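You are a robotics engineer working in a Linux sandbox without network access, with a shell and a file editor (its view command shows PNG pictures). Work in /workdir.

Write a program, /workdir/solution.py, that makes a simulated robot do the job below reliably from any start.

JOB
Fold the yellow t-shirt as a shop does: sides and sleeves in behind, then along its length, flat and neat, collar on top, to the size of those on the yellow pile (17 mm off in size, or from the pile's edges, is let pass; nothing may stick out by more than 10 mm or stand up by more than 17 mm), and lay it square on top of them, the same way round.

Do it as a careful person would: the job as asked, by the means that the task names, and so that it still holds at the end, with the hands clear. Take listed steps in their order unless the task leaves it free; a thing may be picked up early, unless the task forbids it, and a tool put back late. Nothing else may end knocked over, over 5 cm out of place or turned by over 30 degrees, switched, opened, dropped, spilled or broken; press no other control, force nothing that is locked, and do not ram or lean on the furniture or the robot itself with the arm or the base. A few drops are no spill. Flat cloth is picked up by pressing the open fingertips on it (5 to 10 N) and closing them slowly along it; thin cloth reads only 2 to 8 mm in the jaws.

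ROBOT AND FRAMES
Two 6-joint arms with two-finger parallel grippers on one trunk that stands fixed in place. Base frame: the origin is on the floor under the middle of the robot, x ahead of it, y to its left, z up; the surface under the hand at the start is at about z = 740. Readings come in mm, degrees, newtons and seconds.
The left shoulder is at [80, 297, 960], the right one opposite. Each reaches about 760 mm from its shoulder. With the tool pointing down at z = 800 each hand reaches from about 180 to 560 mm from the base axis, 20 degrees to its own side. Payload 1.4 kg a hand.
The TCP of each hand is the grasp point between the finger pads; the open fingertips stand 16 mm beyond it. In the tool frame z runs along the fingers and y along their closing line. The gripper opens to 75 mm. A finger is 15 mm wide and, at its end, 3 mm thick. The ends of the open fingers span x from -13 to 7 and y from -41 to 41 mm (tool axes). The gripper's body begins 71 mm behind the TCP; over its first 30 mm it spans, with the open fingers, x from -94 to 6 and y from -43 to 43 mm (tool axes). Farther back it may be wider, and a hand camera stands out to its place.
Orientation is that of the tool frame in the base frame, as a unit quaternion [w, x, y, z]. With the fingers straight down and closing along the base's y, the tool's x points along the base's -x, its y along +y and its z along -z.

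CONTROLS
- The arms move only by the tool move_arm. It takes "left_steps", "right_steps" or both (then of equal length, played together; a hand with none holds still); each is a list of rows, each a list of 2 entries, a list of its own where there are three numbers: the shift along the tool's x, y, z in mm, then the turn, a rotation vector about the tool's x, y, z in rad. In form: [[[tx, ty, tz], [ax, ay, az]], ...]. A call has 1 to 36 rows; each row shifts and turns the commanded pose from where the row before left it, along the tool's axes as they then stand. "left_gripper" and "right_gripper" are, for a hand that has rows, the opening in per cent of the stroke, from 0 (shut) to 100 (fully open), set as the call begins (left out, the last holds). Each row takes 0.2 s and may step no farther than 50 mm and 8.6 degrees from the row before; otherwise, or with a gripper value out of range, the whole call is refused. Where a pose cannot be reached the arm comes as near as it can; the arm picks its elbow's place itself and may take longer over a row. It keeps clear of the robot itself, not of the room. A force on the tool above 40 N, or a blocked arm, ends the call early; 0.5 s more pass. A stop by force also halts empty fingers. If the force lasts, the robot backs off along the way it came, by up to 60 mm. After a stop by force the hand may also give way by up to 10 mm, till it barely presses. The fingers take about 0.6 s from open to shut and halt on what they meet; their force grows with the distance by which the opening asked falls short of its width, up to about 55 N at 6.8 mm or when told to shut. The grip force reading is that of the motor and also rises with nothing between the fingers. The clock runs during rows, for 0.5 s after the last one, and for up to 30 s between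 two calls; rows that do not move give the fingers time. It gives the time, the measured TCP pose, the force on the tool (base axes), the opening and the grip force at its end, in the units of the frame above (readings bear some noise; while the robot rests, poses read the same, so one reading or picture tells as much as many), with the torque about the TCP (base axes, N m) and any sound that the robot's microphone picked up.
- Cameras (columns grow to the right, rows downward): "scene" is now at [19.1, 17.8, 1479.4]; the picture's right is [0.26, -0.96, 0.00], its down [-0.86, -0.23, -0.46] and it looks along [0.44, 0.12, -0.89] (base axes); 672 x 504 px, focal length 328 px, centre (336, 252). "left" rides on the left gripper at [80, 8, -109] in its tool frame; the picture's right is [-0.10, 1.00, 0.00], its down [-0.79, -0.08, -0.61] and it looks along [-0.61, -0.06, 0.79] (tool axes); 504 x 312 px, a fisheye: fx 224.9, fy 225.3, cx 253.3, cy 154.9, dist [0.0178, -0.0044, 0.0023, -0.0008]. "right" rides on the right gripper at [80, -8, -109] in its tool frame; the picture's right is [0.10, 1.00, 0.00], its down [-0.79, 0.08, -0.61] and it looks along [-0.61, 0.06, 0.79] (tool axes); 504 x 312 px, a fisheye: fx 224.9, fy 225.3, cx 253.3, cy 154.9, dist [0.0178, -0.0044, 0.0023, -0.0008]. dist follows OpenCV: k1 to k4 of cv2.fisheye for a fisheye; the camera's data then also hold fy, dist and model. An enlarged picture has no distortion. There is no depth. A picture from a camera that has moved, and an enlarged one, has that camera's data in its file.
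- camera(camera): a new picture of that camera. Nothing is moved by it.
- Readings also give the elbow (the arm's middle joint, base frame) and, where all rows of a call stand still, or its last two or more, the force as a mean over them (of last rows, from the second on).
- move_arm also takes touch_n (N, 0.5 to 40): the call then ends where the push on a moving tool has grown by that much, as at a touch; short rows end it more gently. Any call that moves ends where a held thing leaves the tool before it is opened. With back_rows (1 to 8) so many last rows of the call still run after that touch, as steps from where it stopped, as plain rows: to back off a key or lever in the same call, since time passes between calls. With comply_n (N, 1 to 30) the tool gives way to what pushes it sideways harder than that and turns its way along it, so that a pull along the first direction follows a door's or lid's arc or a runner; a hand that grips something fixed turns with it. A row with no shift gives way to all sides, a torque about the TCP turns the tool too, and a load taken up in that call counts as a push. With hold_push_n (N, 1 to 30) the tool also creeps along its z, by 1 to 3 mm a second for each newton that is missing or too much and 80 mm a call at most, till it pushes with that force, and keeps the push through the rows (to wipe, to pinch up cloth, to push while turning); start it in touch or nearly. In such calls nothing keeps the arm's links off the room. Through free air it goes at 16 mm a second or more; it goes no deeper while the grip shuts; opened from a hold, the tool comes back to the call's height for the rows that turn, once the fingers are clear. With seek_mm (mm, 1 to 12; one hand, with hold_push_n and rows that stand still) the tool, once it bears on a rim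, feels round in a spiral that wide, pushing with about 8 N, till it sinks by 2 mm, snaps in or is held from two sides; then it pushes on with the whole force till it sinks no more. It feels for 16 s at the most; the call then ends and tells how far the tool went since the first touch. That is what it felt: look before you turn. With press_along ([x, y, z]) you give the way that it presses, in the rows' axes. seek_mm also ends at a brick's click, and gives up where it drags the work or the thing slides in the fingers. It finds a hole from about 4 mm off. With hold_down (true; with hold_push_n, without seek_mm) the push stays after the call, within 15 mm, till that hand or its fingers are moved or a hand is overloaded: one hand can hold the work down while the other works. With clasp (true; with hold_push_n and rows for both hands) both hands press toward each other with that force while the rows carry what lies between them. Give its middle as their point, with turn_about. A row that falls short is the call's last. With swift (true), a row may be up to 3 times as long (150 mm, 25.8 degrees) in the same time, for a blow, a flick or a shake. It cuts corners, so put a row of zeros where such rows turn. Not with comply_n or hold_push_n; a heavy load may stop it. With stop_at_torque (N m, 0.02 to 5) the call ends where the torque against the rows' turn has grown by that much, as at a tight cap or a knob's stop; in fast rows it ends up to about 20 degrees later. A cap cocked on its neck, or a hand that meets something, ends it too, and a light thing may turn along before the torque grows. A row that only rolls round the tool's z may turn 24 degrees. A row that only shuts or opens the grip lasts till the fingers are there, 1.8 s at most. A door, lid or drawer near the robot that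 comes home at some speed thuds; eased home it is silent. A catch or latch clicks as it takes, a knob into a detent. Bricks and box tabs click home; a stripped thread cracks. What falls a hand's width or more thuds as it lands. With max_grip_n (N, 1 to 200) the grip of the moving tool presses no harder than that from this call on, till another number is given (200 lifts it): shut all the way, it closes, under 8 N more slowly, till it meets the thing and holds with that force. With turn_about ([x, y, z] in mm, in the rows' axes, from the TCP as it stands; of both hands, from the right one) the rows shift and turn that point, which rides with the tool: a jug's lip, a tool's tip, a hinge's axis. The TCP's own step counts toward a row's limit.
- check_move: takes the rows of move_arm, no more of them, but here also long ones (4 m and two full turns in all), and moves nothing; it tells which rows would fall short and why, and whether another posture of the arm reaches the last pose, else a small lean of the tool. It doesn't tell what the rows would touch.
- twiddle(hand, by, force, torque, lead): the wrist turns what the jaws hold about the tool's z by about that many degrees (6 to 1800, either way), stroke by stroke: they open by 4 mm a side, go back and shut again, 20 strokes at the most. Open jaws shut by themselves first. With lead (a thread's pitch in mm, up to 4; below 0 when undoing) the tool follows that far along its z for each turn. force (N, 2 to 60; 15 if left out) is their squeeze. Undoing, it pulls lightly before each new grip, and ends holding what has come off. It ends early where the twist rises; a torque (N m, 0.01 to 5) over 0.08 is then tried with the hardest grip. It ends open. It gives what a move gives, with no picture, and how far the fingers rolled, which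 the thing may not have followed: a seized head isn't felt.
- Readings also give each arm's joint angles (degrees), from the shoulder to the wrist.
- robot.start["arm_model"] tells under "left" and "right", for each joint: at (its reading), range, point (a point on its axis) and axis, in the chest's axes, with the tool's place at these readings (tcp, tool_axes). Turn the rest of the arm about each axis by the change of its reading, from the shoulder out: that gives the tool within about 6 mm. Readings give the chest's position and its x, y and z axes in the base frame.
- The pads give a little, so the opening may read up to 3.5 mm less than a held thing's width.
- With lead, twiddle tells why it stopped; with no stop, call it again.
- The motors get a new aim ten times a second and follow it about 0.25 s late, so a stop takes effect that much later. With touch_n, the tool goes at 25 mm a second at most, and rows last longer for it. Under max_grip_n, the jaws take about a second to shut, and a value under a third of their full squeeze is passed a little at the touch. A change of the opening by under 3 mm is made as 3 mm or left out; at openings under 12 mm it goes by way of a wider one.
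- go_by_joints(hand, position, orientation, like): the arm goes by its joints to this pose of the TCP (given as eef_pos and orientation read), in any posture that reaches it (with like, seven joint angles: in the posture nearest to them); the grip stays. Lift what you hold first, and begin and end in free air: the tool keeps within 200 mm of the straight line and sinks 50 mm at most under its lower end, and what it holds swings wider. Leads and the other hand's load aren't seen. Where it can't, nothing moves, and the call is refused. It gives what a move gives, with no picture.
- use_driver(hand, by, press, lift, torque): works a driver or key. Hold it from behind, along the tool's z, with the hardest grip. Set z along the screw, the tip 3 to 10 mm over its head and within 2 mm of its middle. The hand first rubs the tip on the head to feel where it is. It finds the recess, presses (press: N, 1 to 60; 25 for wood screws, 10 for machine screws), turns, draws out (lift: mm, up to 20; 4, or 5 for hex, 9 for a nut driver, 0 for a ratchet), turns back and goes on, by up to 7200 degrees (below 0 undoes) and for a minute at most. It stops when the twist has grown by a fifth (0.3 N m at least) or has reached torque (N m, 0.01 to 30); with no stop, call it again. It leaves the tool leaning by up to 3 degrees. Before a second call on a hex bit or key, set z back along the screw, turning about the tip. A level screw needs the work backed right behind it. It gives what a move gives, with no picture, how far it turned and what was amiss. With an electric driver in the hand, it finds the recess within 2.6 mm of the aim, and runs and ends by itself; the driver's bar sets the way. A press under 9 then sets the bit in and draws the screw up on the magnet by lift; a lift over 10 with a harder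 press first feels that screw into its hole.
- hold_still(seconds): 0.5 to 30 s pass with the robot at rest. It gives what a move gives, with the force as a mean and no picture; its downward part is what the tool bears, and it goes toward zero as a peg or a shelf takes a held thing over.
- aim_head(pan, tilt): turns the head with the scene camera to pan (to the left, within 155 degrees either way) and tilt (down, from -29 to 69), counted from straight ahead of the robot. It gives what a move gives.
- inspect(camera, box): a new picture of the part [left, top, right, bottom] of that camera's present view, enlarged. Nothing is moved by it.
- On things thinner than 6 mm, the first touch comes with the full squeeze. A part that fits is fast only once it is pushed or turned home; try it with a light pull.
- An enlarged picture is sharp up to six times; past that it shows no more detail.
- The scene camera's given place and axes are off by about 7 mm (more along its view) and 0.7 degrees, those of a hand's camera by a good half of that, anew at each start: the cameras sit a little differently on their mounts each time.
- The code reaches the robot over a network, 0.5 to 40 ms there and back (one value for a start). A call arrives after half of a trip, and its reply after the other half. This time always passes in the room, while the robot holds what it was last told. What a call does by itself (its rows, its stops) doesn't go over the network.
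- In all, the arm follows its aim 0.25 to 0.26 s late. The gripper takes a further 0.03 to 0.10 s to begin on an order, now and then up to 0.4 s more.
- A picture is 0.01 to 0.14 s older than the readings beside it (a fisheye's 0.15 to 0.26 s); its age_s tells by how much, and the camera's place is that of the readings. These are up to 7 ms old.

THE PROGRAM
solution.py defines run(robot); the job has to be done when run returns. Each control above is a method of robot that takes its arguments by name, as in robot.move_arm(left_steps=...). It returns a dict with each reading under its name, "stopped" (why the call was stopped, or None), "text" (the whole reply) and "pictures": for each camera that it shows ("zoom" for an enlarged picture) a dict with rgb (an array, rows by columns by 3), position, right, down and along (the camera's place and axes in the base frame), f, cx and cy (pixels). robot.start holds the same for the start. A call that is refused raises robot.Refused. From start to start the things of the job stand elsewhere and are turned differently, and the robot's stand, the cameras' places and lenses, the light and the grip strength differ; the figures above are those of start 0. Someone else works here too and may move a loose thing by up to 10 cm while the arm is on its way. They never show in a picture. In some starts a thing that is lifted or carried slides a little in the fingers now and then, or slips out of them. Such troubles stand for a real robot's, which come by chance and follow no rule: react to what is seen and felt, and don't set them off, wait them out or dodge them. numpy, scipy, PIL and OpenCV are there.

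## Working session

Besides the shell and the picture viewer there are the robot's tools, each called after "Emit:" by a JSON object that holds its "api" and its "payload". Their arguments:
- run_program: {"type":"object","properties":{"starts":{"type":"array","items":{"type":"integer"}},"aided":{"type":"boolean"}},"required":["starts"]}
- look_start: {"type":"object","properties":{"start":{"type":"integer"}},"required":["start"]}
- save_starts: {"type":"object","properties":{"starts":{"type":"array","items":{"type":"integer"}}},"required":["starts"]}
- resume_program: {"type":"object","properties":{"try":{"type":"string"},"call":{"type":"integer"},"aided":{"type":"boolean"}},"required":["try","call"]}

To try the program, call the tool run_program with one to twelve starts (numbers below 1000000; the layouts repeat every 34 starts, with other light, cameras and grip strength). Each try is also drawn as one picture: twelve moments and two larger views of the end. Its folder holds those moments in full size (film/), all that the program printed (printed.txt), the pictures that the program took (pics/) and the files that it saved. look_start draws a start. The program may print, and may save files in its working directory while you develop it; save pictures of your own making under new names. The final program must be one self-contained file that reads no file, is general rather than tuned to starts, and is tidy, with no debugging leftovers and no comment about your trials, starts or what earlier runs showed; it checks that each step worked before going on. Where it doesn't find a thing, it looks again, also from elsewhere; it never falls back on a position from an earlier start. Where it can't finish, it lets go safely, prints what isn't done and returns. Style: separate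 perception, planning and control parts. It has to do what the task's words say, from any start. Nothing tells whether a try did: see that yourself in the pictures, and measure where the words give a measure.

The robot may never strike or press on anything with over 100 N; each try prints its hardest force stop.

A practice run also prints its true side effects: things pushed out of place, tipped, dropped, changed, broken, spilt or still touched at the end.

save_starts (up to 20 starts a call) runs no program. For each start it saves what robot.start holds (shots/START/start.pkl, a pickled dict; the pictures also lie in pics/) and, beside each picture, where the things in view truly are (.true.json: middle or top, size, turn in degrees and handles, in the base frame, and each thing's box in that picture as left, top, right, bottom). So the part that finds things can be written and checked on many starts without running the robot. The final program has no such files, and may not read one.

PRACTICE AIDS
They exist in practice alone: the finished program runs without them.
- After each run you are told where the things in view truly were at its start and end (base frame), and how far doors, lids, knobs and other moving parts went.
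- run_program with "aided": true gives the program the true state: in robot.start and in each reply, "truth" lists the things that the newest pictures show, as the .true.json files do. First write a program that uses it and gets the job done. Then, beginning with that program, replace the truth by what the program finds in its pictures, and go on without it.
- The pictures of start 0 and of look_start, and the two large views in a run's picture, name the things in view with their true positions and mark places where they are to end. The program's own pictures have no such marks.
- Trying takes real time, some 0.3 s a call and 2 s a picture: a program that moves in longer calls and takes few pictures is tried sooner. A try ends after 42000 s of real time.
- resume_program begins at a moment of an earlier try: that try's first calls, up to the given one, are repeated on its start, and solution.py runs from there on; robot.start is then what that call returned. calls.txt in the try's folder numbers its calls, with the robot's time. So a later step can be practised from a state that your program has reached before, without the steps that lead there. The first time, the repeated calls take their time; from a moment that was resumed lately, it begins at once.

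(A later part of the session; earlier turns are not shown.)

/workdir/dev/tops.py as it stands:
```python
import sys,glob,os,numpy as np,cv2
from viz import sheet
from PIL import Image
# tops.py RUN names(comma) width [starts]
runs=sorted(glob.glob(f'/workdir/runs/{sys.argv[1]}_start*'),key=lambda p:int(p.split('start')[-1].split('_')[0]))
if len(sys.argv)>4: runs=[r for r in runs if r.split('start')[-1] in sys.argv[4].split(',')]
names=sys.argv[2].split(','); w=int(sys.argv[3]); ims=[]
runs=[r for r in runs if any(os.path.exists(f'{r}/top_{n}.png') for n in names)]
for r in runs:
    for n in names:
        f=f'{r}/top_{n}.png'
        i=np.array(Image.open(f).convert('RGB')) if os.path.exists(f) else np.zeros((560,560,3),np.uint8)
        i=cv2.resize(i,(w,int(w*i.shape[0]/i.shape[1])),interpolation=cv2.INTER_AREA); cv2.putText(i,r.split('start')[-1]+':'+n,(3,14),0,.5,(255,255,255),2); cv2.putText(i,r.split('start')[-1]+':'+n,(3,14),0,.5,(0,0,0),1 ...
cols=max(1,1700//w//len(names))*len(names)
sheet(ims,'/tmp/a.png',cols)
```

```bash
cd /workdir/dev; python tops.py 024 5 280; ls /workdir/runs/024_start10 /workdir/runs/024_start10/film; cat /workdir/runs/024_start10/log.txt | cut -c1-260
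```

```text
/workdir/runs/024_start10:
calls.txt
film
film.png
log.txt
pics
printed.txt
solution.py
survey_5.pkl
survey_6.pkl
survey_6.pkl.h
top_0.png
top_1.png
top_2.png
top_3.png
top_5.png
top_6.png
top_a.png
top_b.png
top_c.png
top_d.png
top_p.png
top_t.png

/workdir/runs/024_start10/film:
00_0s.png
01_13s.png
02_24s.png
03_41s.png
04_61s.png
05_75s.png
06_91s.png
07_104s.png
08_123s.png
09_148s.png
10_164s.png
11_184s.png
START [228.9  90.1] -2.8 pile [ 325.1 -295.6] 29.4
VARIANT lift 10 top 100 tilt 40
  TRUTH top 748 own [[222, 253, 742], [204, -79, 742], [545, -183, 743], [572, 321, 743]] neck [647, 64, 742] corners [[204, -79, 742], [545, -183, 743], [572, 321, 743], [222, 253, 742]]
  SLAB [317, -292, 771] 30 tilt 0
  SLAB [323, -287, 750] 27 tilt 0
0: shift [-7.2  0.1] -0.1 share 1.00 strain 0.2
  middles [[437.0, 80.0], [441.0, 80.0], [442.0, 122.0], [445.0, 142.0], [450.0, 142.0], [457.0, 150.0], [470.0, 165.0]]
  costs left [  8   2   1   1   1   0   0   0   1  47 154]
  hold left (30, 135) heading 60.0
  costs right [41 19 10  3  0  0  0  0  8 20  3]
  hold right (362, -165) heading 40.0
  left sees: change [ 6.8 18.1  0.8] [ 2.4  3.5 -1.8] share 1.00 n 625 surprise 16
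  right sees: change [  3.8 -18.8   2.8] [-2.7  4.3 -1. ] share 0.98 n 486 surprise 20
[press 2] t=19.0 real=216 gap=305
    l tip=[254.6 226.1 742.8] e=[-4.2  1.3  2.8] h/l/t=59/2/1 F=[-0.1  1.6 11.5] o=40.0
    r tip=[586.3 -94.3 750.9] e=[ 2.7  2.5 10.9] h/l/t=40/21/-0 F=[ 1.7  1.3 10.6] o=40.0
  left touch: off -0.2 sd 3.6
  right touch: off 7.9 sd 4.6
  landed {'left': (array([-1.2,  0.1,  0.8]), 2.7, np.float64(8.7)), 'right': (array([4.8, 6.1, 2.8]), 2.9, np.float64(10.5))}
[laid] t=26.6 real=798 gap=185
    l tip=[595.4 365.1 759.5] e=[ 9.8 -0.1  9.5] h/l/t=-21/8/1 F=[-4.  -0.4  3. ] o=2.6
    r tip=[325.5 -10.4 751.1] e=[0.2 0.2 1.1] h/l/t=-40/20/0 F=[-1.3 -2.1  0.4] o=2.7
  TRUTH top 760 own [[584, 369, 742], [272, 323, 744], [223, -10, 742], [702, 101, 742]] neck [481, -49, 742] corners [[272, 323, 744], [223, -10, 742], [702, 101, 742], [584, 369, 742]]
  SLAB [317, -292, 771] 30 tilt 0
  SLAB [323, -287, 750] 27 tilt 0
1: shift [ 23.  -13.4] 2.0 share 0.96 strain 1.2
  left sees: change [-2.4 -5.6  3.1] [-1.3  0.8  0. ] share 0.93 n 502 surprise 9
  right sees: change [ 3.5  0.5 -0.8] [-0.5 -0.3 -0.3] share 0.90 n 822 surprise 4
[press 2] t=44.4 real=1020 gap=126
    l tip=[352.2 316.1 743.2] e=[0.3 0.6 3.2] h/l/t=99/12/-0 F=[1.6 0.5 9.7] o=39.6
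    r tip=[384.3 -39.2 745.4] e=[-4.9 -0.6  5.4] h/l/t=97/12/0 F=[ 1.   1.  10.5] o=39.8
  left touch: off 0.2 sd 2.9
  right touch: off 2.4 sd 2.9
  landed {'left': (array([-2.3, -0.2,  0.9]), 2.7, np.float64(10.6)), 'right': (array([-3.2,  0.5,  2.8]), 3.1, np.float64(11.1))}
[top] t=52.3 real=1546 gap=40
    l tip=[ 450.4  409.6 1116. ] e=[-5.5 -3.3 -4. ] h/l/t=41/25/-9 F=[-3.3 -2.  -3.9] o=2.7
    r tip=[ 197.8  150.3 1129.5] e=[1.6 2.6 9.5] h/l/t=52/36/14 F=[1.5 3.  1.5] o=2.9
[laid] t=58.3 real=2030 gap=124
    l tip=[708.4 154.4 748.6] e=[-2.  -3.9 -5.4] h/l/t=35/42/-10 F=[-6.1  2.   2.1] o=2.7
    r tip=[ 451.3 -105.3  754.4] e=[0.6 1.6 0.4] h/l/t=46/13/0 F=[-3.1 -0.9  0.8] o=2.9
  TRUTH top 772 own [[592, 333, 742], [662, 199, 757], [379, 25, 748], [322, 157, 741]] neck [362, -54, 742] corners [[314, 173, 748], [430, -122, 754], [733, 154, 747], [590, 335, 753]]
  SLAB [317, -292, 771] 30 tilt 0
  SLAB [323, -287, 750] 27 tilt 0
2: shift [-18.7   4.2] -2.9 share 0.99 strain 1.1
  far edge [ 87.  91.  94.  94.  94.  94.  95.  94.  96. 100.]
  left sees: change [5.5 6.7 5.4] [ 0.  -1.2  0.8] share 0.64 n 293 surprise 7
  right sees: change [-1.4  0.6 -3.2] [0.4 0.8 0.4] share 0.66 n 284 surprise 6
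[press 2] t=81.1 real=2362 gap=31
    l tip=[609.7 331.1 746.9] e=[12.4 -2.3  6.9] h/l/t=43/11/-2 F=[4.6 1.1 9.9] o=41.7
    r tip=[339.4 182.7 745.7] e=[-1.1  4.9  5.7] h/l/t=42/22/0 F=[ 2.2  4.5 10.5] o=42.8
  left touch: off 3.9 sd 3.1
  right touch: off 2.7 sd 2.9
  landed {'left': (array([12.4, -1.7,  3.2]), 2.9, np.float64(10.7)), 'right': (array([ 4.1, -0.2,  2.9]), 2.4, np.float64(9.7))}
  held {'left': array([  7.7, -33.3]), 'right': array([302.2, -92. ])} got {'left': array([ -0.2, -44.7]), 'right': array([ 299.4, -110.1])}
  TRUTH top 772 own [[610, 321, 741], [659, 210, 757], [381, 27, 748], [316, 162, 741]] neck [364, -52, 742] corners [[305, 145, 750], [434, -118, 755], [731, 167, 747], [601, 327, 746]]
  far edge moved [-10.  -8.  -7.  -7.  -4.  -3.  -4. -21.]
[laid] t=88.4 real=2858 gap=57
    l tip=[651.1 276.4 756.9] e=[ 1.7 -0.1 -7.1] h/l/t=42/21/-2 F=[ 3.8 -0.5  1.1] o=2.9
    r tip=[469.   32.7 781.3] e=[-2.5 -1.9 -8.7] h/l/t=43/7/-0 F=[1.4 1.5 1.4] o=2.4
  TRUTH top 773 own [[627, 278, 742], [661, 207, 757], [381, 29, 746], [465, -2, 772]] neck [364, -50, 742] corners [[318, 33, 746], [433, -117, 755], [731, 163, 746], [624, 285, 750]]
  SLAB [317, -292, 771] 30 tilt 0
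  SLAB [323, -287, 750] 27 tilt 0
3: at [698.8 233.1] -138.2 shift [ 0.  -0.2] -0.3 left [ 79.  82.  87.  88.  90.  91.  92.  94.  96. 100.] right [-82. -78. -85. -90. -93. -93. -92. -93. -95. -98.] end 442 [417. 428. 438. 432. 430. 429. 432. 437. 441. 430.]
  left sees: change [ 0.9  2.8 -5. ] [ 1.5  1.1 -0. ] share 0.61 n 308 surprise 9
  right sees: change [ 1.4 -2.7  1.1] [-0.2 -0.2 -0.5] share 0.57 n 241 surprise 2
[press 7] t=111.2 real=3262 gap=45
    l tip=[351.8  14.8 743.2] e=[ 8.4 -7.5  7.2] h/l/t=-49/37/4 F=[ 0.6 -1.7  6.3] o=52.4
    r tip=[448.8 -97.4 740.1] e=[-0.3  2.4  4.1] h/l/t=132/23/-3 F=[1.8 0.8 9.6] o=50.8
  left touch: off -0.8 sd 2.8
  right touch: off -3.9 sd 3.1
  landed {'left': (array([15.5, -2.1,  1.8]), 0.0, np.float64(9.7)), 'right': (array([ 8.7,  7.5, -0.5]), 4.4, np.float64(10.0))}
  MISSED ['left']
[press 7] t=119.9 real=3816 gap=45
    l tip=[352.9  16.7 742.4] e=[ 3.2 -5.9  6.4] h/l/t=-48/37/3 F=[-0.2 -0.2  9.7] o=60.2
  left touch: off -1.6 sd 2.7
  landed {'left': (array([16. ,  0.4,  0.3]), 3.7, np.float64(12.4))}
  corners {'left': (419.5, -79.5), 'right': (422.0, 82.0)} got {'left': array([393.3, -69.1]), 'right': array([396.5,  82.3])}
[towed] t=127.8 real=4364 gap=53
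    l tip=[191.6  25.2 929.7] e=[ 2.2 -2.5  4.7] h/l/t=-66/36/3 F=[ 1.5 -3.3  1.3] o=3.6
    r tip=[ 249.  -124.5  928.6] e=[-2.6  5.5  3.6] h/l/t=113/24/-4 F=[1.4 0.8 0.6] o=4.2
  TRUTH top 950 own [[428, 125, 749], [442, 37, 757], [201, -6, 913], [264, -20, 874]] neck [189, -58, 929] corners [[173, 37, 922], [238, -147, 931], [493, -29, 746], [435, 135, 747]]
  SLAB [317, -292, 771] 30 tilt 0
  SLAB [323, -287, 750] 27 tilt 0
  hem guess [484.2  58.8] -157.6 found [5.4 5. ] -1.4 share 0.64 hands [280.4   2. ]
[laid] t=132.3 real=4714 gap=39
    l tip=[427.5 118.7 791.7] e=[ 2.  -1.4 -3.3] h/l/t=-69/35/0 F=[-2.2 -0.2  0.7] o=3.6
    r tip=[482.  -35.  790.6] e=[-1.7  4.  -4.4] h/l/t=112/23/-1 F=[-4.7 -2.3  0.8] o=4.2
  TRUTH top 785 own [[431, 124, 749], [441, 36, 755], [433, 89, 757], [439, 63, 744]] neck [501, 78, 742] corners [[272, 74, 752], [339, -93, 754], [539, -16, 749], [460, 135, 761]]
  SLAB [317, -292, 771] 30 tilt 0
  SLAB [323, -287, 750] 27 tilt 0
5: at [305.8  -8.7] 19.4 shift [18.   5.9] -1.5 left [92. 92. 95. 94. 95. 94. 92. 93. 94.] right [-86. -97. -93. -93. -94. -94. -94. -94. -93.] end 237 [225. 229. 232. 238. 228. 221. 216. 221. 228. 223.]
  TRUTH top 785 own [[431, 124, 749], [441, 36, 755], [433, 89, 757], [439, 63, 744]] neck [501, 78, 742] corners [[272, 74, 752], [339, -93, 754], [539, -16, 749], [460, 135, 761]]
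  SLAB [317, -292, 771] 30 tilt 0
  SLAB [323, -287, 750] 27 tilt 0
PILE [ 325.1 -295.7] 29.1 share 0.99
  right sees: change [-7.3 -0.2 -3.6] [-0.7  0.7  1. ] share 0.51 n 197 surprise 8
[press 2] t=155.8 real=5033 gap=358
    r tip=[378.  -62.3 744.2] e=[-8.4  0.5 -1.1] h/l/t=20/7/14 F=[0.2 0.4 9.3] o=53.9
[shut] t=158.0 real=5226 gap=349
    r tip=[376.9 -49.8 742.1] e=[ 3.5 -0.8  1.6] h/l/t=18/8/13 F=[-1.  -2.9  9.1] o=6.3
  got [ 53.4 -62.4] edge -93.0 at 58.05411594707356
  drag at 58 got 53 span 341 turn 10
[over] t=160.7 real=5426 gap=431
    r tip=[ 325.1 -186.4  837.7] e=[-6.  -2.8 -2.3] h/l/t=22/13/25 F=[ 2.5  0.4 -0.5] o=6.1
  TRUTH top 874 own [[378, -42, 748], [394, -124, 766], [383, -76, 753], [388, -104, 745]] neck [442, -107, 742] corners [[224, -94, 768], [292, -215, 851], [457, -160, 742], [409, -30, 754]]
  SLAB [317, -292, 771] 30 tilt 0
  SLAB [323, -287, 750] 27 tilt 0
  TRAIL [11.   4.4] -4.2 share 0.75
[high] t=163.0 real=5600 gap=506
    r tip=[ 301.4 -328.8  837. ] e=[ 0.  -3.2 -3. ] h/l/t=27/13/29 F=[-1.8  2.3 -0.3] o=6.1
  TRUTH top 873 own [[320, -148, 754], [355, -221, 805], [338, -178, 797], [341, -196, 787]] neck [401, -191, 766] corners [[184, -239, 787], [288, -362, 848], [450, -277, 786], [350, -126, 779]]
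  SLAB [317, -292, 771] 30 tilt 0
  SLAB [323, -287, 750] 27 tilt 0
  PRINT b [33.6 34.6] 7.1 score 0.77 grip in it [ 40.3 -42.7]
[near] t=164.4 real=5722 gap=527
    r tip=[ 298.8 -361.7  809.6] e=[ 2.8 -3.5 -6.4] h/l/t=29/15/39 F=[-3.   2.3  0.1] o=6.1
  TRUTH top 842 own [[310, -161, 779], [352, -247, 804], [334, -203, 799], [338, -220, 787]] neck [404, -204, 778] corners [[181, -262, 792], [289, -396, 815], [455, -289, 787], [337, -144, 786]]
  SLAB [317, -292, 771] 30 tilt 0
  SLAB [323, -287, 750] 27 tilt 0
  PRINT c [16.8  9.8] 3.1 score 0.81 grip in it [ 41.8 -50.6]
[laid] t=165.6 real=5809 gap=528
    r tip=[ 299.1 -376.   798.4] e=[ 5.7 -5.1  0.4] h/l/t=30/16/38 F=[-1.7  2.3  0.6] o=6.1
  TRUTH top 831 own [[308, -172, 786], [351, -259, 804], [332, -216, 799], [336, -231, 787]] neck [403, -214, 783] corners [[179, -276, 795], [289, -410, 804], [456, -297, 787], [336, -156, 792]]
  SLAB [317, -292, 771] 30 tilt 0
  SLAB [323, -287, 750] 27 tilt 0
  PRINT d [10.4 -2.6] 1.0 score 0.83 grip in it [ 43.6 -53.6]
  TRUTH top 819 own [[308, -172, 785], [351, -259, 803], [332, -215, 799], [336, -231, 787]] neck [403, -214, 783] corners [[178, -276, 793], [285, -416, 795], [456, -298, 786], [335, -156, 790]]
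  SLAB [317, -292, 771] 30 tilt 0
  SLAB [323, -287, 750] 27 tilt 0
  PRINT end [11.  1.] -2.3 score 0.85
[end] t=183.8 real=5997 gap=443
    l tip=[149.7 536.4 999.4] e=[-0.3 -3.6 -0.6] h/l/t=71/9/-0 F=[-0.5  1.2 -1.9] o=68.3
    r tip=[  91.  -542.6 1010.6] e=[ 1.  -2.6 10.6] h/l/t=-82/12/-0 F=[-0.1 -2.   1.4] o=74.6
```

View /tmp/a.png

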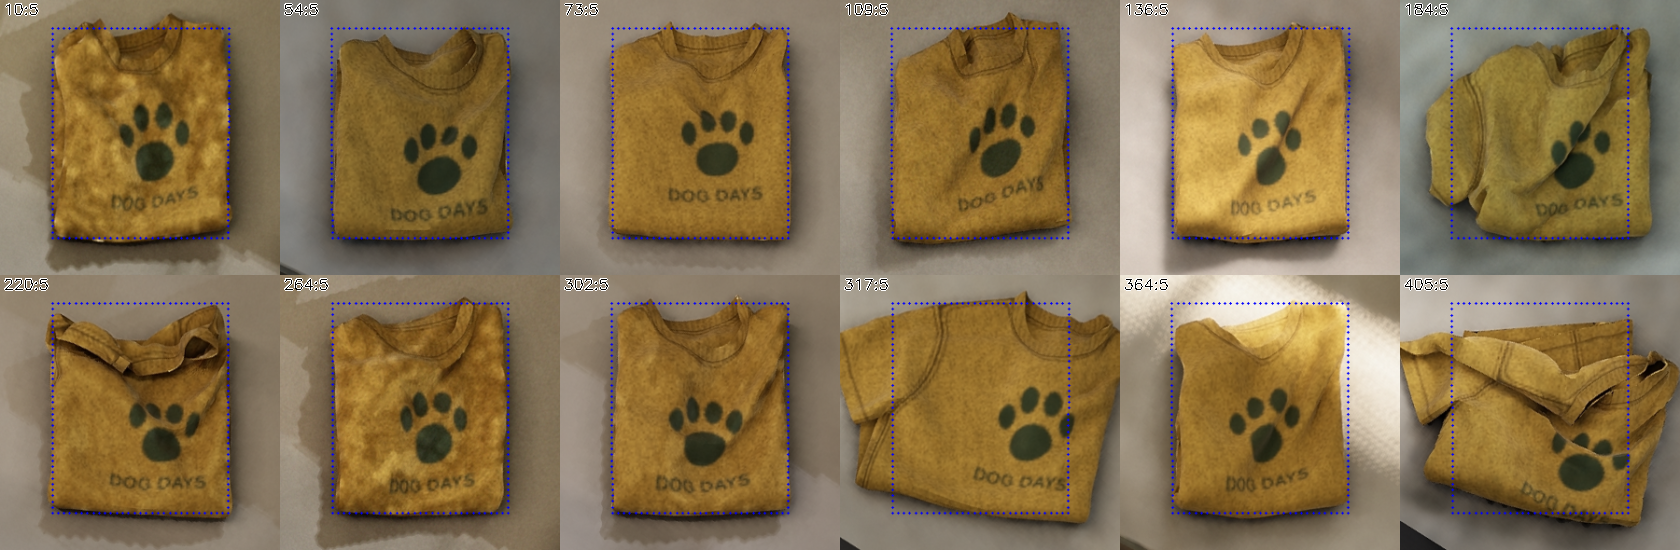

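```bash
cd /workdir/dev; python tops.py 024 b,c,d,6 210 10,54,73,109,136,264,302,364; cp /tmp/a.png /tmp/b.png
```

```text
(no output)
```

View /tmp/b.png

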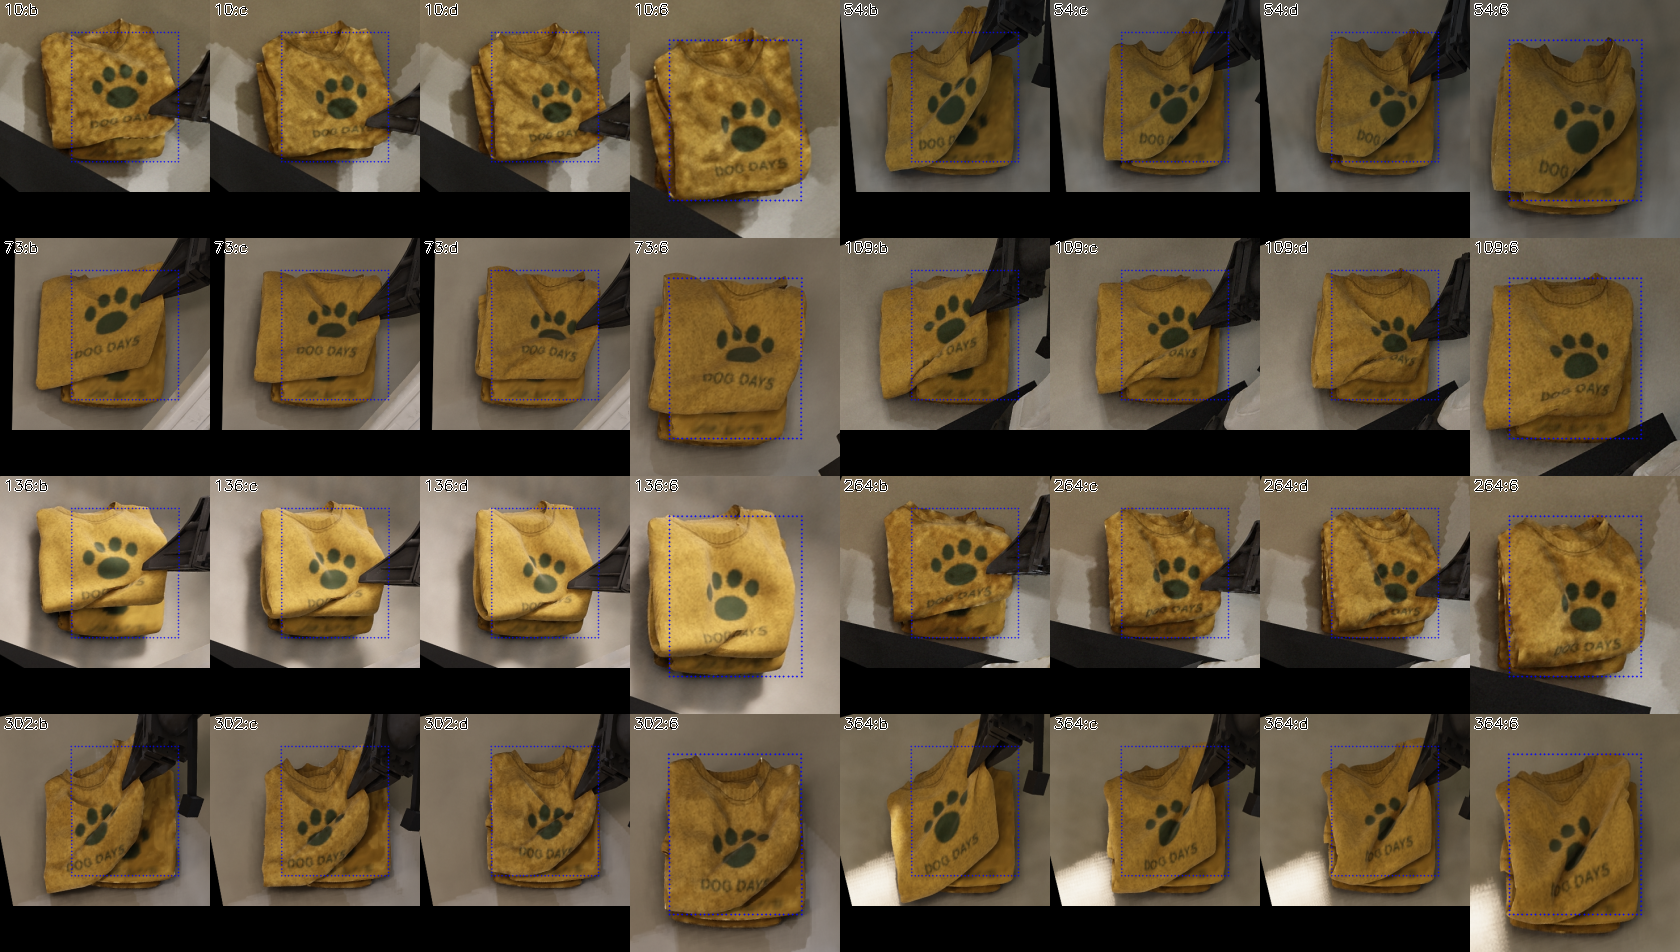

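```bash
cd /workdir/dev; python tops.py 024 1,2,3 280; cp /tmp/a.png /tmp/b.png; python t36.py; cat t36.py
```

```text
 0 [ 367. -370.]   20 | d 396 b -116 u   83 x 356 | d 396 b -110 u   87 x 360 | d 408 b -126 u   68 x 343 
 1 [ 373. -417.]    1 | d 443 b -105 u  101 x 361 | d 443 b -99 u  104 x 364 | d 453 b -114 u   90 x 350 
 2 [ 404. -302.]  -13 | d 327 b -94 u  120 x 397 | d 327 b -88 u  122 x 400 | d 334 b -106 u  107 x 384 
 3 [ 370. -378.]    6 | d 404 b -108 u   96 x 358 | d 404 b -102 u  100 x 361 | d 415 b -118 u   84 x 346 
 4 [ 422. -376.]   16 | d 402 b -106 u   96 x 420 | d 402 b -100 u  100 x 423 | d 404 b -116 u   84 x 408 
 5 [ 370. -526.]  -18 | d 552 b -95 u  115 x 354 | d 552 b -89 u  119 x 357 | d 560 b -102 u  107 x 346 
 6 [ 324. -461.]   28 | d 492 b -124 u   69 x 310 | d 492 b -118 u   75 x 315 | d 507 b -132 u   55 x 298 
 7 [ 309. -401.]  -27 | d 436 b -100 u  114 x 284 | d 436 b -94 u  118 x 287 | d 455 b -108 u  104 x 275 
 8 [ 395. -349.]    0 | d 374 b -102 u  106 x 387 | d 374 b -96 u  109 x 390 | d 381 b -112 u   93 x 374 
 9 [ 368. -305.]   12 | d 332 b -113 u   90 x 356 | d 332 b -107 u   93 x 359 | d 345 b -124 u   74 x 340 
10 [ 317. -292.]   30 | d 328 b -131 u   55 x 294 | d 328 b -125 u   61 x 298 | d 352 b -142 u   29 x 271 
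11 -
12 [ 365. -348.]  -20 | d 375 b -96 u  118 x 350 | d 375 b -90 u  121 x 352 | d 387 b -107 u  106 x 339 
13 [ 319. -362.]   -2 | d 395 b -112 u   94 x 298 | d 395 b -106 u   98 x 301 | d 415 b -121 u   82 x 285 
14 [ 275. -351.]    3 | d 396 b -121 u   81 x 245 | d 396 b -115 u   85 x 249 | d 424 b -130 u   67 x 231 
15 [ 363. -464.]   18 | d 490 b -114 u   85 x 352 | d 490 b -108 u   90 x 357 | d 501 b -122 u   74 x 342 
16 [ 479. -476.]   14 | d 507 b -99 u  104 x 483 | d 507 b -93 u  108 x 486 | d 501 b -107 u   95 x 474 
17 [ 371. -486.]   28 | d 512 b -118 u   77 x 364 | d 512 b -112 u   82 x 369 | d 521 b -126 u   65 x 354 
18 [ 396. -285.]    4 | d 310 b -104 u  104 x 389 | d 310 b -98 u  106 x 392 | d 319 b -116 u   88 x 374 
19 [ 380. -452.]  -28 | d 477 b -89 u  124 x 363 | d 477 b -83 u  128 x 367 | d 485 b -98 u  115 x 355 
20 [ 526. -349.]  -16 | d 395 b -74 u  141 x 536 | d 395 b -68 u  144 x 540 | d 378 b -84 u  129 x 526 
21 [ 310. -425.]  -20 | d 459 b -102 u  109 x 286 | d 459 b -96 u  112 x 290 | d 478 b -111 u   99 x 277 
22 [ 328. -383.]    3 | d 414 b -113 u   92 x 309 | d 414 b -107 u   96 x 312 | d 432 b -122 u   79 x 296 
23 [ 363. -329.]    2 | d 356 b -108 u   98 x 349 | d 356 b -102 u  101 x 352 | d 370 b -119 u   85 x 336 
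24 -
25 [ 354. -352.]  -14 | d 380 b -101 u  111 x 338 | d 380 b -95 u  114 x 340 | d 394 b -111 u   99 x 326 
26 [ 308. -332.]   14 | d 369 b -122 u   75 x 284 | d 369 b -116 u   80 x 288 | d 392 b -132 u   58 x 267 
27 [ 406. -446.]    0 | d 471 b -100 u  106 x 398 | d 471 b -94 u  110 x 402 | d 475 b -109 u   96 x 388 
28 [ 313. -513.]    6 | d 545 b -113 u   89 x 294 | d 545 b -107 u   94 x 299 | d 560 b -120 u   80 x 284 
29 [ 337. -453.]   -1 | d 482 b -108 u   97 x 319 | d 482 b -102 u  101 x 323 | d 496 b -116 u   87 x 310 
30 [ 484. -344.]  -20 | d 378 b -78 u  138 x 487 | d 378 b -72 u  141 x 491 | d 369 b -89 u  126 x 476 
31 [ 364. -472.]   26 | d 498 b -118 u   78 x 356 | d 498 b -112 u   83 x 360 | d 508 b -126 u   66 x 345 
32 [ 452. -307.]  -12 | d 336 b -86 u  128 x 454 | d 336 b -80 u  130 x 456 | d 332 b -98 u  115 x 441 
33 [ 321. -425.]  -24 | d 457 b -99 u  114 x 298 | d 457 b -93 u  117 x 301 | d 474 b -107 u  104 x 290 
import json,numpy as np
for s in range(34):
    t=json.load(open(f'/workdir/shots/{s}/pics/000_scene.true.json'))['things']
    f=[x for x in t if 'folded' in x['name']]
    if not f: print(s,'-'); continue
    f=max(f,key=lambda x:x['centre'][2]); c=np.array(f['centre'][:2]); a=f['yaw']+90
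    out=f'{s:2d} {c} {a:4.0f} '
    for k,ka in (((400,25),22),((400,25),10),((470,25),22)):
        ch=c-k; turn=a-ka; b=np.degrees(np.arctan2(ch[1],ch[0]))-(ka+turn/2); d=np.linalg.norm(ch)
        fu,fv=np.cos(np.radians(b)),np.sin(np.radians(b)); off=6400*np.radians(turn)/d
        u=112+off*fv+(-62+off*fu)*fu/fv
        x=c[0]+(u-114)*np.cos(np.radians(a))+55*np.sin(np.radians(a))
        out+=f'| d {d:.0f} b {b:.0f} u {u:4.0f} x {x:.0f} '
    print(out)
```

View /tmp/b.png

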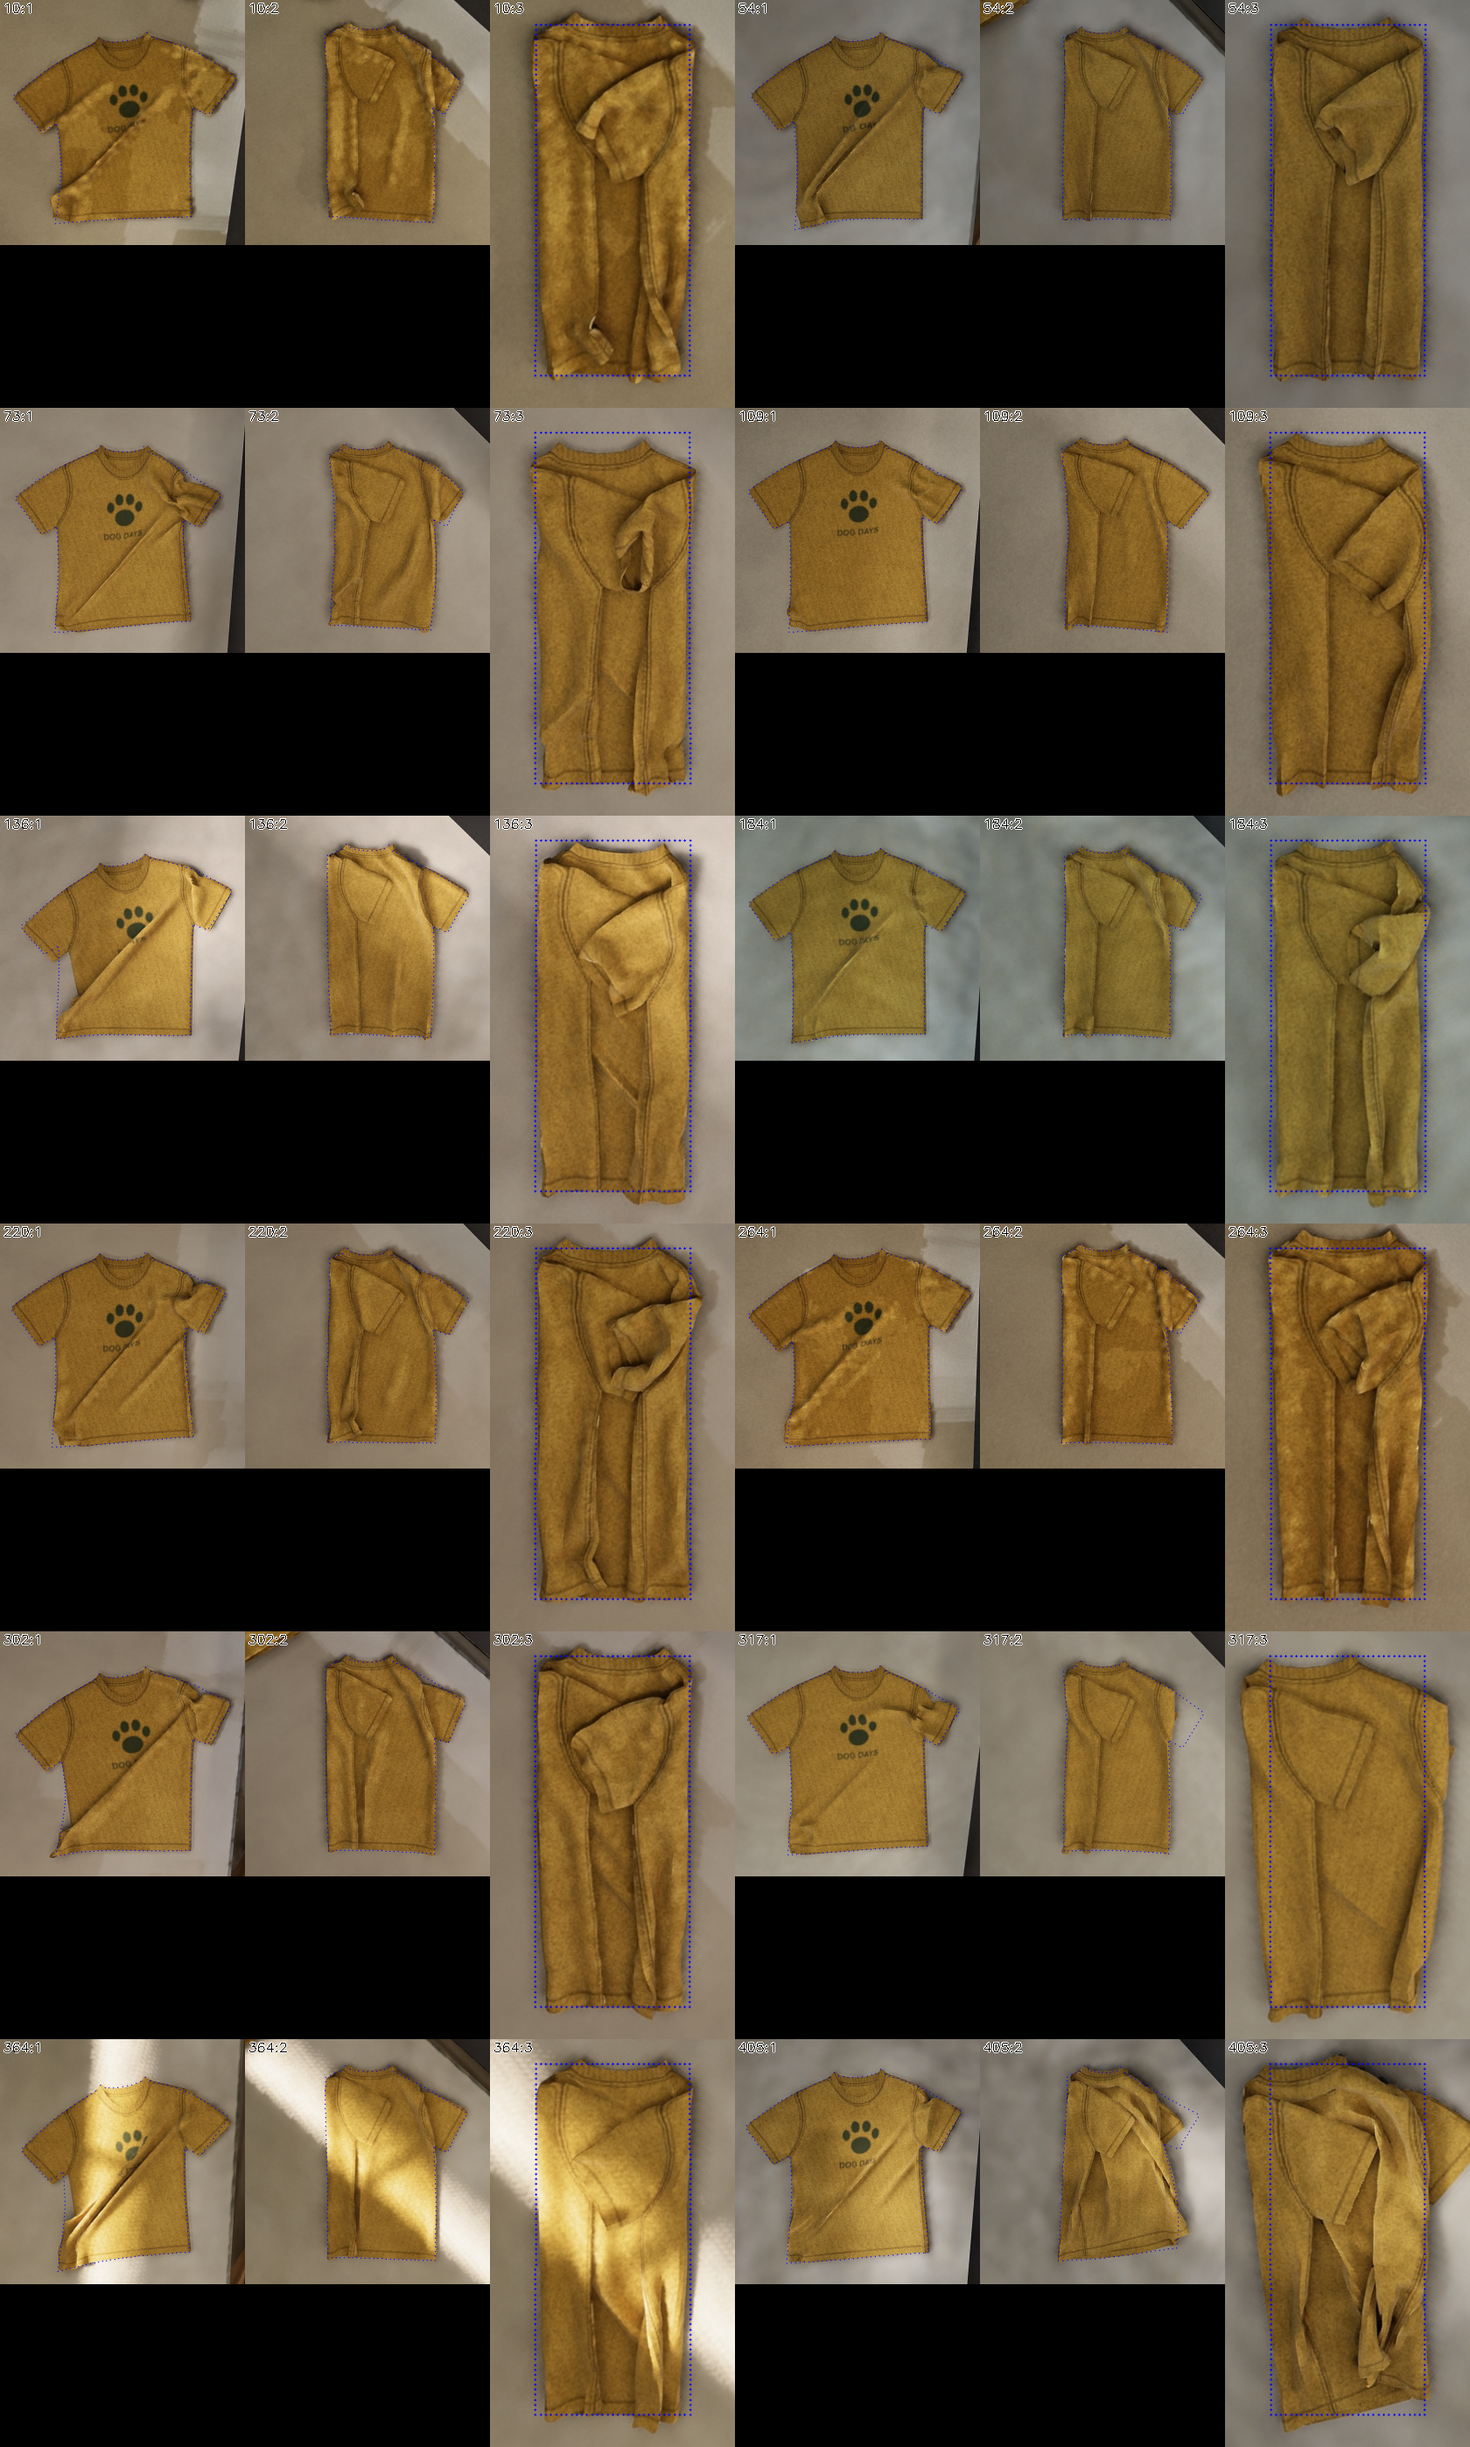

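```bash
cd /workdir/dev; grep -n "path" p16.py; grep -h VARIANT /workdir/runs/023_start*/log.txt; ls -d /workdir/runs/023_start*; python tops.py 023 2 280; cp /tmp/a.png /tmp/b.png; cat /workdir/runs/024_start405/log.txt | sed -n 1,50p | cut -c1-220; cat /workdir/runs/024_start317/log.txt | sed -n 20,42p | cut -c1-220
```

```text
21:    path = [[(360, 380), (300, 335), (215, 215), (45, 38)], [(365, 380), (280, 345), (170, 200), (45, 44)]][VAR % 2]
24:    note(f"VARIANT path {VAR % 2} high3 {high3} top {top} tilt {tilt}")
31:    J.flip(s, Frame(F.at(0, -27), F.angle), hem, shoulder, field, path)
VARIANT path 1 high3 62 top 85 tilt 40
VARIANT path 0 high3 48 top 85 tilt 40
VARIANT path 0 high3 48 top 100 tilt 40
VARIANT path 1 high3 48 top 112 tilt 40
VARIANT path 0 high3 62 top 85 tilt 28
VARIANT path 1 high3 62 top 100 tilt 28
VARIANT path 0 high3 48 top 112 tilt 28
VARIANT path 1 high3 48 top 85 tilt 28
VARIANT path 0 high3 62 top 100 tilt 28
VARIANT path 1 high3 62 top 112 tilt 28
VARIANT path 1 high3 48 top 100 tilt 40
VARIANT path 0 high3 62 top 112 tilt 40
/workdir/runs/023_start122
/workdir/runs/023_start14
/workdir/runs/023_start146
/workdir/runs/023_start189
/workdir/runs/023_start227
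/workdir/runs/023_start256
/workdir/runs/023_start288
/workdir/runs/023_start313
/workdir/runs/023_start357
/workdir/runs/023_start374
/workdir/runs/023_start40
/workdir/runs/023_start73
START [258.3 -10.1] 6.8 pile [ 381.5 -474.2] 25.8
VARIANT lift 6 top 112 tilt 28
  TRUTH top 748 own [[221, 153, 742], [257, -178, 742], [611, -226, 743], [555, 276, 743]] neck [671, 35, 742] corners [[221, 153, 742], [257, -178, 742], [611, -226, 743], [555, 276, 743]]
  SLAB [364, -473, 771] 26 tilt 0
  SLAB [371, -467, 750] 23 tilt 0
0: shift [-3.3  0.3] -0.1 share 1.00 strain 0.2
  middles [[470.0, 15.0], [463.0, 26.0], [454.0, 45.0], [449.0, 71.0], [449.0, 103.0], [457.0, 135.0], [473.0, 165.0]]
  costs left [ 12   4   1   1   1   0   0   0   9  76 209]
  hold left (30, 135) heading 60.0
  costs right [67 25 14  6  1  0  1  7 68 36 11]
  hold right (362, -165) heading 40.0
  left sees: change [ 8.4  6.7 -0.4] [-0.2 -0.5 -0.8] share 1.00 n 570 surprise 2
  right sees: change [10.5 -2.5  7.4] [-1.8 -2.2  3.2] share 0.99 n 493 surprise 4
[press 2] t=18.7 real=159 gap=240
    l tip=[263.8 129.5 741.4] e=[-5.   2.5  1.4] h/l/t=59/5/1 F=[1.  0.7 7.3] o=40.0
    r tip=[ 647.1 -132.1  747.5] e=[7.6 0.7 7.5] h/l/t=40/28/-1 F=[ 3.   0.4 10.2] o=40.0
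  left touch: off -1.6 sd 4.0
  right touch: off 4.5 sd 4.2
  landed {'left': (array([-4.8,  1.8,  0.1]), 2.0, np.float64(9.6)), 'right': (array([4. , 9. , 2.1]), 3.0, np.float64(10.1))}
[laid] t=26.5 real=757 gap=190
    l tip=[583.  370.4 745.6] e=[-6.1  1.3 -0.4] h/l/t=-30/8/0 F=[-6.6 -0.9  1.1] o=1.9
    r tip=[333.2  -3.9 748.8] e=[1.5 3.4 2.8] h/l/t=-51/20/1 F=[-1.2 -2.5  1.4] o=2.8
  TRUTH top 762 own [[598, 395, 742], [288, 347, 751], [243, 12, 741], [712, 84, 742]] neck [476, -40, 742] corners [[281, 346, 742], [243, 12, 741], [712, 84, 742], [598, 395, 742]]
  SLAB [364, -473, 771] 26 tilt 0
  SLAB [371, -467, 750] 23 tilt 0
1: shift [4.1 3.9] -0.9 share 0.99 strain 1.0
  left sees: change [ 4.  -6.5  3.2] [-0.7 -0.5  0.6] share 0.98 n 530 surprise 7
  right sees: change [ 5.5  4.3 -4. ] [-0.1  0.1 -0.3] share 0.95 n 856 surprise 6
[press 2] t=45.5 real=968 gap=154
    l tip=[358.5 336.1 743.1] e=[-6.2  1.   3.1] h/l/t=95/12/1 F=[ 0.7 -0.5 10.6] o=39.8
    r tip=[393.6 -19.1 741.4] e=[-2.4 -1.6  1.4] h/l/t=96/12/0 F=[-0.4 -0.8  9.4] o=39.7
  left touch: off 0.1 sd 2.9
  right touch: off -1.6 sd 2.9
  landed {'left': (array([-6.1,  0.6,  1.1]), 2.6, np.float64(12.0)), 'right': (array([ 0.9, -1.8, -0.4]), 2.9, np.float64(10.5))}
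[top] t=52.4 real=1374 gap=51
    l tip=[ 451.7  409.1 1114.1] e=[-4.2 -3.7 -5.9] h/l/t=41/29/-8 F=[-4.8 -1.1 -3.7] o=2.2
    r tip=[ 191.5  147.3 1117.4] e=[-3.2  1.1 -2.6] h/l/t=51/35/10 F=[-0.2 -1.9 -1. ] o=2.8
[laid] t=58.5 real=1779 gap=130
    l tip=[711.9 152.  757.9] e=[ 1.4 -6.3  3.9] h/l/t=34/45/-11 F=[ 0.4 -0.4  1.4] o=2.2
    r tip=[ 452.  -104.2  754.2] e=[2.6 4.  0.2] h/l/t=46/13/0 F=[-3.1 -0.9  0.9] o=2.8
  TRUTH top 777 own [[518, 315, 742], [678, 198, 744], [377, 33, 757], [312, 118, 741]] neck [358, -82, 751] corners [[309, 23, 753], [423, -130, 748], [730, 161, 742], [509, 320, 746]]
  SLAB [364, -473, 771] 26 tilt 0
  SLAB [371, -467, 750] 23 tilt 0
2: shift [  2.8 -17.2] 3.0 share 0.82 strain 1.4
  far edge [102.  98.  96.  94.  92.  90.  87.  85.  82.  78.]
  left sees: change [8.7 5.  4.7] [ 0.3 -1.6  0.8] share 0.89 n 449 surprise 14
  right sees: change [ 4.1 -1.3 -6.9] [0.  0.2 0.4] share 0.82 n 462 surprise 13
[press 2] t=80.7 real=2098 gap=76
    l tip=[522.5 312.1 749.4] e=[ 0.9 -2.4  9.4] h/l/t=48/8/-1 F=[ 1.8 -0.4  7.6] o=39.7
    r tip=[303.6 129.5 736.5] e=[-2.2 -8.9 -3.5] h/l/t=49/7/-1 F=[ 2.2  2.5 10.9] o=42.7
[laid] t=29.1 real=774 gap=183
    l tip=[595.8 363.2 756.1] e=[ 8.5 -0.7 10.1] h/l/t=-46/7/2 F=[-5.3 -0.8  2.5] o=1.8
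    r tip=[331.5   6.8 746.7] e=[5.7 5.9 0.7] h/l/t=-62/15/1 F=[-1.5 -1.7  1.3] o=2.3
  TRUTH top 766 own [[588, 373, 750], [278, 320, 744], [262, -13, 749], [726, 68, 742]] neck [491, -58, 742] corners [[278, 320, 744], [252, -6, 747], [726, 68, 742], [585, 377, 742]]
  SLAB [409, -442, 771] -17 tilt 0
  SLAB [418, -441, 750] -19 tilt 0
1: shift [ 31.7 -15.9] 1.2 share 0.97 strain 0.6
  left sees: change [ -9.2 -15.7  -5. ] [-1.1  1.1  0.3] share 1.00 n 533 surprise 32
  right sees: change [-2.9 -3.2 -3.5] [-1.   0.6 -0.1] share 0.99 n 821 surprise 3
[press 12] t=54.6 real=1282 gap=145
    l tip=[339.5 304.9 738.2] e=[-7.8  1.  -1.8] h/l/t=97/12/1 F=[ 0.7 -0.4  8.3] o=39.8
    r tip=[392.5 -36.6 738. ] e=[2.9 1.1 8. ] h/l/t=97/12/-0 F=[1.2 1.4 8.6] o=40.3
  left touch: off -4.8 sd 2.9
  right touch: off -5.0 sd 2.9
  landed {'left': (array([-6.4, -0.1, -2.7]), 3.1, np.float64(9.8)), 'right': (array([ 6. ,  0.3, -2.5]), 3.1, np.float64(10.4))}
[top] t=62.9 real=2021 gap=54
    l tip=[ 448.9  411.2 1114.1] e=[-6.9 -1.6 -5.9] h/l/t=41/28/-7 F=[-2.6 -1.6 -3.4] o=3.1
    r tip=[ 207.5  152.2 1124.2] e=[ 4.6 -2.2  4.2] h/l/t=50/39/10 F=[ 0.4 -0.8 -1.7] o=3.1
[laid] t=68.8 real=2359 gap=110
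    l tip=[712.3 157.  752.9] e=[ 1.9 -1.3 -1.1] h/l/t=36/42/-10 F=[-2.9  0.5  1.3] o=3.1
    r tip=[461.2 -99.5 755. ] e=[3.7 0.6 1. ] h/l/t=46/13/0 F=[-4.2 -0.1  1.3] o=3.1
  TRUTH top 769 own [[577, 342, 742], [699, 220, 758], [389, 29, 748], [353, 107, 741]] neck [391, -68, 742] corners [[306, 85, 754], [450, -120, 753], [739, 171, 758], [576, 346, 752]]
  SLAB [409, -442, 771] -17 tilt 0
```

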